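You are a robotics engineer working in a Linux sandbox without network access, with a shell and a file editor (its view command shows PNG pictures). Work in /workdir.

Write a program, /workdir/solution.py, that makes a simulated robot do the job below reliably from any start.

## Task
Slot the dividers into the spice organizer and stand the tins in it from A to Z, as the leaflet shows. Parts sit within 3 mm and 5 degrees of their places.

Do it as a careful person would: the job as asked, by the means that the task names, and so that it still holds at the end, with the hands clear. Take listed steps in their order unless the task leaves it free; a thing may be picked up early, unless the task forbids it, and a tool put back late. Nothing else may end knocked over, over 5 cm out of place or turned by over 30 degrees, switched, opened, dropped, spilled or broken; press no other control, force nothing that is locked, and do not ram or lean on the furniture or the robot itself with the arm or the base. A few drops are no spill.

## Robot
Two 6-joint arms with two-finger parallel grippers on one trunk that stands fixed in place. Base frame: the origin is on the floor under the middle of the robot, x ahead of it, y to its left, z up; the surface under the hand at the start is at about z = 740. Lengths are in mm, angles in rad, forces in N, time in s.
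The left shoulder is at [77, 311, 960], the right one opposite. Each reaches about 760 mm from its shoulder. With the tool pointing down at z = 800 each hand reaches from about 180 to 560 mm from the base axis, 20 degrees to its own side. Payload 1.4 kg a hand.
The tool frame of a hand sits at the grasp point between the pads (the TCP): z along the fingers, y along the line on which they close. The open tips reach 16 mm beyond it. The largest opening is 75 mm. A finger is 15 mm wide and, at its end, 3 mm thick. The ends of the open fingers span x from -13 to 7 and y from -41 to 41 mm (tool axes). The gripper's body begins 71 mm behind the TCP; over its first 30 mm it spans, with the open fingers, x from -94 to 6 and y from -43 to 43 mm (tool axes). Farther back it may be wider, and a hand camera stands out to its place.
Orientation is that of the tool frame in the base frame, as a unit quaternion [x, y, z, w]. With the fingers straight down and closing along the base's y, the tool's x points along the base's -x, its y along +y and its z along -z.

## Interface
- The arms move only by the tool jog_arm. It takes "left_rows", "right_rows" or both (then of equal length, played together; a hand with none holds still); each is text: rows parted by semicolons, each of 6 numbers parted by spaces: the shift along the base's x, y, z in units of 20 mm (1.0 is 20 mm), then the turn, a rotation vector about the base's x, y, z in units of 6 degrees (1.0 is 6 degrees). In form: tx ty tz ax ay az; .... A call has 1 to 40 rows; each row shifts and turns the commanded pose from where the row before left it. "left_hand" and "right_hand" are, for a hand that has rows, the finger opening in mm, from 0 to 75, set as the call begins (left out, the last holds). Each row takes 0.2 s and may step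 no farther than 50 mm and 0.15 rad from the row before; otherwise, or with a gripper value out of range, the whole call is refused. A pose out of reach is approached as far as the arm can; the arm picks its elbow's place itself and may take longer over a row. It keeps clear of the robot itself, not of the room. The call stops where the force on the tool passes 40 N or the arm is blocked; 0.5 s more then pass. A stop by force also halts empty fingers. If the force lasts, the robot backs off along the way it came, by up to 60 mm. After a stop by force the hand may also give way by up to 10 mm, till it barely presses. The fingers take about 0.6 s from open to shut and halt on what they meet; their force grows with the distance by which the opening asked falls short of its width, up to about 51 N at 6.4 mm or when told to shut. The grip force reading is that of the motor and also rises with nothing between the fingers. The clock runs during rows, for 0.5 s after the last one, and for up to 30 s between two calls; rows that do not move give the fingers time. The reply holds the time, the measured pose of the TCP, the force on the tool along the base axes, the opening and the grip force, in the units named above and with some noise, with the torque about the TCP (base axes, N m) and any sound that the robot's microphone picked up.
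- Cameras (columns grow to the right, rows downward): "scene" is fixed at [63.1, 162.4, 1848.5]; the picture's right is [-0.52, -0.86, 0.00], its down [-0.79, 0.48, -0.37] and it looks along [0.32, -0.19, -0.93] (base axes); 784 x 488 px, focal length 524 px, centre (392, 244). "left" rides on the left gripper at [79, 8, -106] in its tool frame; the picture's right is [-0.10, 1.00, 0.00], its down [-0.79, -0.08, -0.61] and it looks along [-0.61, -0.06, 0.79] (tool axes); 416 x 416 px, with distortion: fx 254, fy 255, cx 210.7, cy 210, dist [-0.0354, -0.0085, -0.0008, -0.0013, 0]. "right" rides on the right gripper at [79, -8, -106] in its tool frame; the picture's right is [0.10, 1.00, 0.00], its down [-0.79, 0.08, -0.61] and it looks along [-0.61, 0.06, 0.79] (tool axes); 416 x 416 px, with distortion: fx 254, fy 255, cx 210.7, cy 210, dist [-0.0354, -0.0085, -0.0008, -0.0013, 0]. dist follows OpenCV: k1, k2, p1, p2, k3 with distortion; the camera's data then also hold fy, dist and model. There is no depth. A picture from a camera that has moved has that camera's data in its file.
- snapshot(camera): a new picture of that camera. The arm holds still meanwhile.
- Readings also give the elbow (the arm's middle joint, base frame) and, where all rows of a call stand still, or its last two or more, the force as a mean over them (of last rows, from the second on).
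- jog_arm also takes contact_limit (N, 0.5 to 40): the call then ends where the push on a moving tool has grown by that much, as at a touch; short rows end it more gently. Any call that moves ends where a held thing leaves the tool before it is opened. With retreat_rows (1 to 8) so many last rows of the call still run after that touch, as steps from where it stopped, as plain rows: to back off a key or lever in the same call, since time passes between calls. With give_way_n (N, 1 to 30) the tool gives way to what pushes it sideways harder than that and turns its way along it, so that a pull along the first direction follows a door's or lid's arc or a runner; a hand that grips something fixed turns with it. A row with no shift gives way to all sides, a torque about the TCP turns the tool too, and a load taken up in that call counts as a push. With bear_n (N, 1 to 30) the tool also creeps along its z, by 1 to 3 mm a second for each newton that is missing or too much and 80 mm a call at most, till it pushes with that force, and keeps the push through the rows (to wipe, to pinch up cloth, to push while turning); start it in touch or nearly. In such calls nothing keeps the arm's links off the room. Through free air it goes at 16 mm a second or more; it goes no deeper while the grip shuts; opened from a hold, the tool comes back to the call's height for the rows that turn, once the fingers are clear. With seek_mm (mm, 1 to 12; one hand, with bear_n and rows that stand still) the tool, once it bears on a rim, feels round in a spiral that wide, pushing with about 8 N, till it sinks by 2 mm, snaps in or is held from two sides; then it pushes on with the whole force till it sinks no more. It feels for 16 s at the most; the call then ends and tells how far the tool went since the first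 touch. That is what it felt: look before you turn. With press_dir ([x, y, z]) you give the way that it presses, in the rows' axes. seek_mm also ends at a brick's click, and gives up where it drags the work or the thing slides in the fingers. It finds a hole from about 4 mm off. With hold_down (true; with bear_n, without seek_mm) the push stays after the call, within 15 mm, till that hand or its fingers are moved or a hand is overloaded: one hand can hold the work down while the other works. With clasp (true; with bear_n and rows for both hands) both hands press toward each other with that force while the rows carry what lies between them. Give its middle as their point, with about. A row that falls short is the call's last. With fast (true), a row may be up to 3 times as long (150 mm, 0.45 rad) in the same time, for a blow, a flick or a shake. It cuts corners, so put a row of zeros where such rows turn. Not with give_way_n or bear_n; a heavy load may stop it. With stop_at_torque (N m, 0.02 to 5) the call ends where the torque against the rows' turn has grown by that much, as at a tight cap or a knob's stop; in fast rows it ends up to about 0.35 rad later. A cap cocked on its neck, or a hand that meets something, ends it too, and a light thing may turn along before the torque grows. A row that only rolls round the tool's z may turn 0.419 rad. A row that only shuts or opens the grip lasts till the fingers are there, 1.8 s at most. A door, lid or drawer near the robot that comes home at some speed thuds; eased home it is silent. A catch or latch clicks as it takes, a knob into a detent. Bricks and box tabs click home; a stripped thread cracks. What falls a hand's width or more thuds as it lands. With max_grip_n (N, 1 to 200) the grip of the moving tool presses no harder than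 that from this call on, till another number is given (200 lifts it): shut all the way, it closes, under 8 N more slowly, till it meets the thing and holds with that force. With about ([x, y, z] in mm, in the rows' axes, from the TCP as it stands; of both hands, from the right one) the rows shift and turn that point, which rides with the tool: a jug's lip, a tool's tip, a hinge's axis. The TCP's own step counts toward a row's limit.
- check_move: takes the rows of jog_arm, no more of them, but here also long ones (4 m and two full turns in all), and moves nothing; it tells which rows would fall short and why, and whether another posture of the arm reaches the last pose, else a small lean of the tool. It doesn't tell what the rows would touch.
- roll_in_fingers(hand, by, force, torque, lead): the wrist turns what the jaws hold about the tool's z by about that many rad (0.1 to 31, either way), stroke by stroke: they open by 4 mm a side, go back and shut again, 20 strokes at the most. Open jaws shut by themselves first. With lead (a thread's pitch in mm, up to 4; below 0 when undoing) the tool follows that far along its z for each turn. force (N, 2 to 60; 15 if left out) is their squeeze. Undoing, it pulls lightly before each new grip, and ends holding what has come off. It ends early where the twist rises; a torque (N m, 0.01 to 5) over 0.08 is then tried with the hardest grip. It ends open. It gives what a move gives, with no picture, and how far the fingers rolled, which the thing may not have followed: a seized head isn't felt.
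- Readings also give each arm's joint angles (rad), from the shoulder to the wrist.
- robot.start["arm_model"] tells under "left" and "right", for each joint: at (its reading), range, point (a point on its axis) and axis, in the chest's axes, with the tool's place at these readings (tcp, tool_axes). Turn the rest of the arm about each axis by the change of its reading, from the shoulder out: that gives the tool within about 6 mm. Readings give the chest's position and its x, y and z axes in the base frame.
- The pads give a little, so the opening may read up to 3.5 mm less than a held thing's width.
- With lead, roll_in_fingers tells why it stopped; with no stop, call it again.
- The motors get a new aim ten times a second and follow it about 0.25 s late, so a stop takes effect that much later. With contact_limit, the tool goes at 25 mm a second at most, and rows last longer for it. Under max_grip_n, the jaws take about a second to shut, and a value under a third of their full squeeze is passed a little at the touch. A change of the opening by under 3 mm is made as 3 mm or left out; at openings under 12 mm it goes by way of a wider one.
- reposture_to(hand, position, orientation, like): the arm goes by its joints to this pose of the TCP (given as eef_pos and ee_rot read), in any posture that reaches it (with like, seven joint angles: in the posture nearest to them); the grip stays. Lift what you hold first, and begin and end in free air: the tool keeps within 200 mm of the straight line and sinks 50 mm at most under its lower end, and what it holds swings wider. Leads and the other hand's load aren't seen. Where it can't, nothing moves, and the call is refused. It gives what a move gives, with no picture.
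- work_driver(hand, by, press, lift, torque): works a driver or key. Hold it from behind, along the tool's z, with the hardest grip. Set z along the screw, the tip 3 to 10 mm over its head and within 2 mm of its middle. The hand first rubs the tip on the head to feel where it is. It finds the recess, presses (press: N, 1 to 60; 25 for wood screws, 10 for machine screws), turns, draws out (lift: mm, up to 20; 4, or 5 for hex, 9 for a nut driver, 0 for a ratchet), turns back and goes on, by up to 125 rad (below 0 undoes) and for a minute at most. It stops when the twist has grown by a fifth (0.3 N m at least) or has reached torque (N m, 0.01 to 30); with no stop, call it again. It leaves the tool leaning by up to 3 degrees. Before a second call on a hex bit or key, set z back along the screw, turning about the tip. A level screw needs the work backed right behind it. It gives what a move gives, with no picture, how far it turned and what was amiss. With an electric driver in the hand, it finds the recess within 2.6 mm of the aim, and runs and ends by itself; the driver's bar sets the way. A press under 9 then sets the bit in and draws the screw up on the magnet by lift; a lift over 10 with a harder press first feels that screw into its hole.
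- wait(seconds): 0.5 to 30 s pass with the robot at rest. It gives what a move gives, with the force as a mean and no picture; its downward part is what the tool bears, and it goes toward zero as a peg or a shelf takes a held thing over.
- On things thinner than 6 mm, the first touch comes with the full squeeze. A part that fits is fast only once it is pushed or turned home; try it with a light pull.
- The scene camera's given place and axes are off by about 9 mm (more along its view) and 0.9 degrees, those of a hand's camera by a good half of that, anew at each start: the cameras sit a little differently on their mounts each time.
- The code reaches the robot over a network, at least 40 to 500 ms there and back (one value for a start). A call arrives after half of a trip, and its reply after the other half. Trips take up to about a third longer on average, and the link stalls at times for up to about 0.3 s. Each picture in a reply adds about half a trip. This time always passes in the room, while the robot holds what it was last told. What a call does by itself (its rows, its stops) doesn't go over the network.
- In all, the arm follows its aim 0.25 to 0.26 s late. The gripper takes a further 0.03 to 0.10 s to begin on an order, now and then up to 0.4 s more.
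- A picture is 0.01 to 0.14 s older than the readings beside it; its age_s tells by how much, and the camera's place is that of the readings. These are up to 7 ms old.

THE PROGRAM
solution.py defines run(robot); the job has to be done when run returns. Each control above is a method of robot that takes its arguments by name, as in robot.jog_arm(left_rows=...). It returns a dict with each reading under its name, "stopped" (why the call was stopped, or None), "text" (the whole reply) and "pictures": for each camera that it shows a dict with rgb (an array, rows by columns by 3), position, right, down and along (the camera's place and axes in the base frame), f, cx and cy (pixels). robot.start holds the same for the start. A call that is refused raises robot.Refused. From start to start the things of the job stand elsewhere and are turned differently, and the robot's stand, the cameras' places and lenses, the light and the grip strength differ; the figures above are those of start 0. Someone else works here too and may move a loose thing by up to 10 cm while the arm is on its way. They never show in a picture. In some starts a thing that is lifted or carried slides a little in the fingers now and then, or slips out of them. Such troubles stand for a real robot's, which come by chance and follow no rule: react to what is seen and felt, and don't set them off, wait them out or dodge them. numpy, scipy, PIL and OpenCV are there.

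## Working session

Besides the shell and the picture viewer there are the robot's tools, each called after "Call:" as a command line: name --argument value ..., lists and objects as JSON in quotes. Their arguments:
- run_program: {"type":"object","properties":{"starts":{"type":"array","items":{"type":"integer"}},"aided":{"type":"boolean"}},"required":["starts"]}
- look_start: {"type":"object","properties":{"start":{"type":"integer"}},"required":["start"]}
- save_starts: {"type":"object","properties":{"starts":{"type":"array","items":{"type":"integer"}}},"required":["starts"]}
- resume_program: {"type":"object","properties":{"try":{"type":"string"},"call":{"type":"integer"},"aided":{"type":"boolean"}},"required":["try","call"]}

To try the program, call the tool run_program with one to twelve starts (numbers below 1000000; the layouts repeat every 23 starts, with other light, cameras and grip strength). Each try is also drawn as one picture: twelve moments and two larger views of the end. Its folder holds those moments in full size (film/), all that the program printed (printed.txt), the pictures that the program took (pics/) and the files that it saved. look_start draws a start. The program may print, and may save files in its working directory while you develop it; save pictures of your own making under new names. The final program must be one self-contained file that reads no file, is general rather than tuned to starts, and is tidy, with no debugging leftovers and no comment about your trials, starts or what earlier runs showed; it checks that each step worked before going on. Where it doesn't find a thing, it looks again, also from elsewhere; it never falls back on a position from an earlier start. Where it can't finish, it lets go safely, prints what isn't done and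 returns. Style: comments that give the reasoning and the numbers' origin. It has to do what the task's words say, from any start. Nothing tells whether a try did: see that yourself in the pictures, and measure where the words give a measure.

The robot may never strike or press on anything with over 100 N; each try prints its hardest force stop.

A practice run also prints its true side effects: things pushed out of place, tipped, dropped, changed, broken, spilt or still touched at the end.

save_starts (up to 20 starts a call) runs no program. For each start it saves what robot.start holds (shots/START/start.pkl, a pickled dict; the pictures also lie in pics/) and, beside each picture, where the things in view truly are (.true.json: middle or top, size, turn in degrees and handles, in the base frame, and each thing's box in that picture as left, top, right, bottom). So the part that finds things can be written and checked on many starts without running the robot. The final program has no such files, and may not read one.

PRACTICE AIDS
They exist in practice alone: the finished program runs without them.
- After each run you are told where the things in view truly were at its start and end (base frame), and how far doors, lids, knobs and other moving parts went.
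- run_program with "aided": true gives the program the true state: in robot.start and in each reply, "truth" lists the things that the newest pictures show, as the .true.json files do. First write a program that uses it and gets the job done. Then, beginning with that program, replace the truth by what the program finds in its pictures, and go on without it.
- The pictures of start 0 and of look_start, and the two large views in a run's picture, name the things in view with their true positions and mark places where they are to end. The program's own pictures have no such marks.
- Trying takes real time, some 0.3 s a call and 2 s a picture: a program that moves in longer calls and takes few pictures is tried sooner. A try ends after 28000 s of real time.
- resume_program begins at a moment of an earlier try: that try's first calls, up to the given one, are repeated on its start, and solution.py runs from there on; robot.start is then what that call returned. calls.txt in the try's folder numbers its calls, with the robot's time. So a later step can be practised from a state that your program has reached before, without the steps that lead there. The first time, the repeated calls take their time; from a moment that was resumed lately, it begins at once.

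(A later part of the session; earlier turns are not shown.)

```bash
cd /workdir && cat m/b_geom.py m/d_calib.py m/e_misc.py
```

```text
# ---------------------------------------------------------------- poses and the arm's kinematics

def pose(x=0.0, y=0.0, z=0.0):
    """A pure shift; arrays give a stack of poses."""
    x, y, z = np.broadcast_arrays(x, y, z)
    result = np.tile(np.eye(4), x.shape + (1, 1))
    result[..., :3, 3] = np.stack([x, y, z], -1)
    return result


def turn(axis, angle):
    """A turn about the axis "x", "y" or "z"; an array of angles gives a stack of poses."""
    i, j = {"x": (1, 2), "y": (2, 0), "z": (0, 1)}[axis]
    result = np.tile(np.eye(4), np.shape(angle) + (1, 1))
    result[..., i, i] = result[..., j, j] = np.cos(angle)
    result[..., j, i] = np.sin(angle)
    result[..., i, j] = -np.sin(angle)
    return result


def frame(rotation, position):
    result = np.eye(4)
    result[:3, :3], result[:3, 3] = rotation, position
    return result


def inverse(a):
    return frame(a[:3, :3].T, -a[:3, :3].T @ a[:3, 3])


def apply(a, points):
    """Points carried by a pose, or by each pose of a stack."""
    points = np.asarray(points, float)
    shift = a[..., :3, 3] if a.ndim == 2 else a[..., None, :3, 3]
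    return points @ np.swapaxes(a[..., :3, :3], -1, -2) + shift


def from_twist(twist):
    """The pose of a twist: a shift followed by a rotation vector."""
    return frame(Rotation.from_rotvec(twist[3:]).as_matrix(), twist[:3])


def to_twist(a):
    return np.r_[a[:3, 3], Rotation.from_matrix(a[:3, :3]).as_rotvec()]


def adjoint(a):
    """The matrix that rewrites a small twist from the frame a into its parent frame."""
    result = np.zeros((6, 6))
    result[:3, :3] = result[3:, 3:] = a[:3, :3]
    result[:3, 3:] = np.cross(a[:3, 3], a[:3, :3].T).T
    return result


def heading_of(a):
    return np.arctan2(a[1, 0], a[0, 0])


def lies(a):
    """Whether it is toppled or leans on something."""
    return a[2, 2] < np.cos(12 * DEG)


def levelled(a):
    """The same place and heading, standing quite upright; what lies is left as it is."""
    return a if lies(a) else pose(*a[:3, 3]) @ turn("z", heading_of(a))


def wrapped(angle, period=2 * np.pi):
    return (angle + period / 2) % period - period / 2


FINGERS_DOWN = np.diag([-1.0, 1.0, -1.0, 1.0])


def hand_pose(position, yaw, lean):
    """A tool pose whose fingers point down and lean towards yaw; the camera trails behind."""
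    return pose(*np.moveaxis(np.asarray(position, float), -1, 0)) @ turn("z", yaw) @ turn("y", -lean) @ FINGERS_DOWN


def yaw_of(tool):
    return np.arctan2(-tool[0, 1], tool[1, 1])


def lean_of(tool):
    return np.arccos(np.clip(-tool[2, 2], -1, 1))


# Link lengths and joint ranges as robot.start["arm_model"] gives them, with the joints counted from
# an upright upper arm, a level forearm and fingers straight down.
SIDE = {"left": 1, "right": -1}
SHOULDER_OFFSET, UPPER_ARM, FOREARM, WRIST = 20.0, 264.0, (245.0, 60.0), 74.0
WRIST_TO_TOOL = pose(-44.0, 0.0, -166.3) @ FINGERS_DOWN
STRAIGHT_ELBOW = -np.arctan2(*FOREARM)
JOINT_AXES = "zyyyxz"
JOINT_LOW = np.array([-2.5, -1.536, -1.25, -3.107, -1.535, -2.059])     # the elbow stays a little bent
JOINT_HIGH = np.array([2.5, 2.059, 1.483, -0.035, 1.535, 2.059])


def shoulder(hand):
    return np.array([60.0, 300.0 * SIDE[hand], 960.0])


def joint_frames(hand, joints):
    """The frame of each of the six joints."""
    links = (shoulder(hand), (SHOULDER_OFFSET, 0, 0), (0, 0, UPPER_ARM), (FOREARM[0], 0, FOREARM[1]),
             (0, 0, -WRIST), (0, 0, 0))
    frames, current = [], np.eye(4)
    for link, axis, angle in zip(links, JOINT_AXES, np.moveaxis(joints, -1, 0)):
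        current = current @ pose(*link) @ turn(axis, angle)
        frames.append(current)
    return frames


def forward(hand, joints):
    return joint_frames(hand, joints)[-1] @ WRIST_TO_TOOL


def joints_for(hand, tool):
    """Joint angles for a tool pose or a stack of them; where it is too far, the arm points at it."""
    wrist = tool @ inverse(WRIST_TO_TOOL)
    x, y, z = np.moveaxis(wrist[..., :3, 3] - shoulder(hand), -1, 0)
    swing = np.arctan2(y, x)
    rest = turn("z", -swing) @ wrist
    pitch = np.arctan2(rest[..., 0, 2], rest[..., 2, 2])
    out = np.hypot(x, y) + WRIST * np.sin(pitch) - SHOULDER_OFFSET
    up = z + WRIST * np.cos(pitch)
    forearm = np.hypot(*FOREARM)
    cosine = (out ** 2 + up ** 2 - UPPER_ARM ** 2 - forearm ** 2) / (2 * UPPER_ARM * forearm)
    bend = np.arccos(np.clip(cosine, -1, 1))
    lift = np.arctan2(out, up) - np.arctan2(forearm * np.sin(bend), UPPER_ARM + forearm * np.cos(bend))
    elbow = bend + STRAIGHT_ELBOW
    return np.stack([swing, lift, elbow, pitch - lift - elbow, -np.arcsin(np.clip(rest[..., 1, 2], -1, 1)),
                     np.arctan2(rest[..., 1, 0], rest[..., 1, 1])], -1)


def joint_room(joints):
    """How far (rad) the joint nearest to its limit is from it; negative if out of range."""
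    return np.minimum(joints - JOINT_LOW, JOINT_HIGH - joints).min(-1)


def gravity_torques(frames):
    """The weight's torque (N m) on each joint, from rough masses (kg) and centres of the links."""
    links = ((1, 1.2, (0, 0, 132)), (2, 1.0, (120, 0, 55)), (3, 0.45, (0, 0, -55)), (4, 0.35, (0, 0, -10)),
             (5, 0.7, (-5, 0, -80)))
    torques = np.zeros(6)
    for joint, (at, axis) in enumerate(zip(frames, JOINT_AXES)):
        arm = sum(mass * (apply(frames[link], centre) - at[:3, 3]) for link, mass, centre in links if link >= joint)
        direction = at[:3, "xyz".index(axis)]
        torques[joint] = 9.81e-3 * (arm[0] * direction[1] - arm[1] * direction[0])
    return torques


# ---------------------------------------------------------------- calibration of an arm

class Calibration:
    """Where the tool and its camera truly are for given joint readings.

    The unknowns: an offset of each joint, the sag of four joints under load, the camera's seat on
    its mount, the arm's height over the table, and the organizer's place (x, y, heading).
    """
    OFFSETS, SAG, SEAT, HEIGHT, BOX = slice(0, 6), slice(6, 10), slice(10, 16), 16, slice(17, 20)
    PRIOR = np.r_[np.array([1, 1, 1, 3, 3, 3]) * DEG, np.array([0.15, 0.15, 0.6, 0.6]) * DEG,
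                  3, 3, 6, np.full(3, 0.5 * DEG), 5, 40, 40, 8 * DEG]
    JOINT_PLAY = 0.08 * DEG      # what the model leaves unexplained from one pose to the next

    def __init__(self, hand):
        self.hand = hand
        self.forget()

    def forget(self):
        self.values, self.covariance = np.zeros(len(self.PRIOR)), np.diag(self.PRIOR ** 2)
        self.base = np.eye(4)            # lines this arm's world up with the other arm's
        self.white = np.ones(3)
        self.finger_fit, self.box_guess, self.box_fits = None, np.eye(4), {}

    @property
    def mount(self):
        return nominal_mount(self.hand) @ from_twist(self.values[self.SEAT])

    @property
    def root(self):
        return self.base @ pose(z=self.values[self.HEIGHT])

    @property
    def box(self):
        x, y, heading = self.values[self.BOX]
        return self.base @ self.box_guess @ pose(x, y) @ turn("z", heading)

    def joint_errors(self, joints):
        torques = gravity_torques(joint_frames(self.hand, joints))
        return self.values[self.OFFSETS] + np.r_[0, self.values[self.SAG], 0] * torques

    def tool_at(self, joints):
        return self.root @ forward(self.hand, joints + self.joint_errors(joints))

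    def joints_for(self, tool):
        """The joint readings at which the tool truly has this pose (or stack of poses)."""
        true = joints_for(self.hand, inverse(self.root) @ tool)
        if true.ndim > 1:        # near enough for a check of reach
            return true - self.values[self.OFFSETS]
        return true - self.joint_errors(true - self.joint_errors(true))

    def sensitivity(self, joints, thing):
        """How the unknowns, and single joints, shift the camera against a thing, as twists in the thing's frame."""
        frames = joint_frames(self.hand, joints + self.joint_errors(joints))
        seen = inverse(thing) @ self.root
        by_joint = np.transpose([adjoint(seen @ at)[:, 3 + "xyz".index(axis)] for at, axis in zip(frames, JOINT_AXES)])
        by_seat = adjoint(seen @ frames[-1] @ WRIST_TO_TOOL @ self.mount)
        by_box = -np.eye(6)[:, [0, 1, 5]]
        return np.c_[by_joint, (by_joint * gravity_torques(frames))[:, 1:5], by_seat, np.eye(6)[:, 2], by_box], by_joint

    def box_spread(self, joints):
        """How far the organizer may appear from where it is expected, in the form that fit_edges takes."""
        slopes, _ = self.sensitivity(joints, self.box)
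        return np.linalg.cholesky(slopes @ self.covariance @ slopes.T + spread_of(1.5, 0.4) ** 2)

    def solve(self):
        """Robust least squares over the fit of the fingers and all fits of the organizer."""
        for _ in range(6):
            terms = []
            if self.finger_fit is not None:
                slopes = np.zeros((6, len(self.values)))
                slopes[:, self.SEAT] = adjoint(self.mount)
                terms.append((to_twist(self.mount @ self.finger_fit.pose), slopes, self.finger_fit,
                              spread_of(0.3, 0.2) ** 2))
            for picture, fit in self.box_fits.items():
                slopes, by_joint = self.sensitivity(picture.joints, self.box)
                error = to_twist(inverse(self.box) @ self.tool_at(picture.joints) @ self.mount @ fit.pose)
                terms.append((error, slopes, fit, by_joint @ by_joint.T * self.JOINT_PLAY ** 2))
            normal, pull = np.diag(self.PRIOR ** -2.0), -self.values / self.PRIOR ** 2
            for error, slopes, fit, floor in terms:
                noise = np.linalg.inv(fit.information + np.linalg.inv(spread_of(50, 20) ** 2)) + floor
                doubt = error @ np.linalg.solve(noise + slopes @ self.covariance @ slopes.T, error)
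                weight = np.linalg.inv(noise) / max(1, doubt / 25)
                normal += slopes.T @ weight @ slopes
                pull -= slopes.T @ weight @ error
            self.covariance = np.linalg.inv(normal)
            self.values = self.values + self.covariance @ pull

    def learn_white(self, pictures):
        """The table is grey and fills most of the work area, so its median colour gives the cast."""
        x, y = np.meshgrid(np.arange(250, 800, 10), np.arange(-650, 450, 10))
        colours = []
        for picture in pictures:
            pixels = picture.pixels_of(np.stack([x, y, np.full(x.shape, TABLE_Z)], -1))
            colours.append(picture.sample(pixels, picture.raw)[picture.shows(pixels)])
        ratios = colour_ratios(np.vstack(colours))
        cast = np.median(ratios, 0)
        for width in (0.2, 0.12, 0.08):
            cast = np.median(ratios[np.linalg.norm(ratios - cast, axis=1) < width], 0)
        self.white = np.exp([-cast[0], 0, cast[1]])

    def learn_fingers(self, pictures):
        """In the mean of several pictures only the fingers stay sharp; they show the camera's seat."""
        mean = copy(pictures[0])
        mean.rgb, mean.covered = np.mean([p.develop().rgb for p in pictures], 0), np.zeros_like(mean.covered)
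        guess = inverse(nominal_mount(self.hand))
        spread = adjoint(inverse(guess)) @ np.diag(self.PRIOR[self.SEAT])
        fit = fit_edges(mean, guess, FingerShape(mean.opening), spread, search=True)
        if fit.share > 0.4:
            self.finger_fit = fit
            self.solve()

    def fit_box(self, picture, search):
        spread = self.box_spread(picture.joints) if search else spread_of(0.4, 0.1)
        return fit_edges(picture, inverse(picture.develop().camera) @ self.box, EMPTY_BOX, spread, search,
                         reaches=(10, 6, 4, 3, 2, 2) if search else (3, 2))

    def learn_box(self, close, distant):
        """Learn from pictures of the empty organizer. Returns the share of its edges that each close one confirms.

        A single picture may fit a wrong pose well and mislead the others. So each close one gets its turn
        to come first, and each picture is fitted once more against what the others say.
        """
        prior, outcomes = (self.values, self.covariance), []
        for first in range(len(close)):
            (self.values, self.covariance), self.box_fits = prior, {}
            for picture in 2 * (close[first:] + close[:first] + distant):
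                if self.box_fits.pop(picture, None):
                    self.solve()
                fit = self.fit_box(picture, search=True)
                if fit.support > 90 and fit.share > 0.33:
                    self.box_fits[picture] = fit
                    self.solve()
            outcomes.append(([self.fit_box(picture, search=False).share for picture in close], self.values, self.covariance))
            say('  cal', first, np.round(outcomes[-1][0], 2), len(self.box_fits), self.values[:6] / DEG)
            if min(outcomes[-1][0]) > 0.42:
                break
        shares, self.values, self.covariance = max(outcomes, key=lambda outcome: sum(outcome[0]))
        return np.array(shares)


def detail_of(picture):
    """From 0 where the picture is plain to 1 on edges and print."""
    grey = cv2.GaussianBlur(np.log(picture.rgb.mean(2) + 15), (0, 0), 0.7)
    detail = np.abs(grey - cv2.GaussianBlur(grey, (0, 0), 1.5))
    grain = np.median(detail[picture.covered == 0])
    return np.clip(detail / max(0.02, 6 * grain) - 0.3, 0, 1)


def find_leaflet(pictures):
    """The pose at which the sheet covers most print and leaves least outside, by narrowing random draws."""
    prints = [cv2.GaussianBlur(detail_of(picture), (0, 0), 2.5) - 0.2 for picture in pictures]
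    half, heights = LeafletShape.HALF, np.linspace(20, LeafletShape.HEIGHT - 45, 7)
    across = np.linspace(12 - half, half - 12, 12)
    sheet, beside = list(product([0], across, heights)), list(product([0], (half + 25, -half - 25), heights))
    points = np.vstack([apply(LeafletShape.LEAN, sheet + beside), [(-35, y, 0) for y in across]])
    signs = np.where(np.arange(len(points)) < len(sheet), 1, -1)
    random = np.random.default_rng(0)
    draws = random.uniform((450, -500, -0.7), (1000, 400, 0.7), (2000, 3))
    for _ in range(6):
        spots, score = apply(pose(*draws.T[:2], TABLE_Z) @ turn("z", draws[:, 2]), points), 0
        for picture, printed in zip(pictures, prints):
            pixels = picture.pixels_of(spots)
            score += (picture.sample(pixels, printed) * picture.shows(pixels)) @ signs
        best = draws[np.argsort(-score)[:25]]
        draws = np.vstack([best, best[random.integers(0, 25, 400)] + random.normal(size=(400, 3)) * best.std(0) / 2])
    guess = pose(*best[0, :2], TABLE_Z) @ turn("z", best[0, 2])
    return refined(pictures, guess, LEAFLET_SHAPE, spread_of((12, 12, 0.1), (0.1, 0.1, 3)))[0]


def plate_side(pictures, box):
    """The organizer's pose, turned round if need be so that its name plate is on the -y wall.

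    The plate is black and 88 x 23 mm. Of the two long walls only one may be in view: then the plate
    is on that one, or else on the other.
    """
    vote = 0.0
    for picture, side in product(pictures, (-1, 1)):
        eye = apply(inverse(box), picture.camera[:3, 3]) - [0, side * BOX_HALF[1], BOX_RIM / 2]
        plate, wall = (colours_at(picture, apply(box, list(product(xs, [side * BOX_HALF[1]], (21, 27, 33)))))
                       for xs in (np.arange(-40, 41, 5), np.r_[-100:-54:5, 55:101:5]))
        if side * eye[1] > 0.25 * np.linalg.norm(eye) and len(plate) > 40 and len(wall) > 25:
            # Wood has much more red than blue, and the plate has none.
            warmth = [np.percentile(colour_ratios(colours).sum(1), 70) for colours in (plate, wall)]
            vote += side * np.clip(1 - 2 * warmth[0] / max(warmth[1], 0.3), -1, 1) * side * eye[1] / np.linalg.norm(eye) ** 3
    say('plate', vote * 1e5)
    return box @ turn("z", np.pi) if vote > 0 else box


BARE_STEP = 5.0


def plain_table(pictures):
    """The points of a grid on which the table or a tray is bare, and how far each is from anything else."""
    # Beyond the table's edge lies a wooden floor.
    maps = [np.float32((cv2.dilate(detail_of(picture), np.ones((3, 3))) < 0.5) & (colour_ratios(picture.rgb)[..., 0] < 0.15))
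            for picture in pictures]
    grid = table_grid(BARE_STEP, TABLE_Z + TRAY_FLOOR / 2)
    bare = np.pad(cv2.medianBlur(np.uint8(carved(pictures, maps, grid) > 0.4), 3), 1)
    return grid, BARE_STEP * cv2.distanceTransform(bare, cv2.DIST_L2, 5)[1:-1, 1:-1]
```

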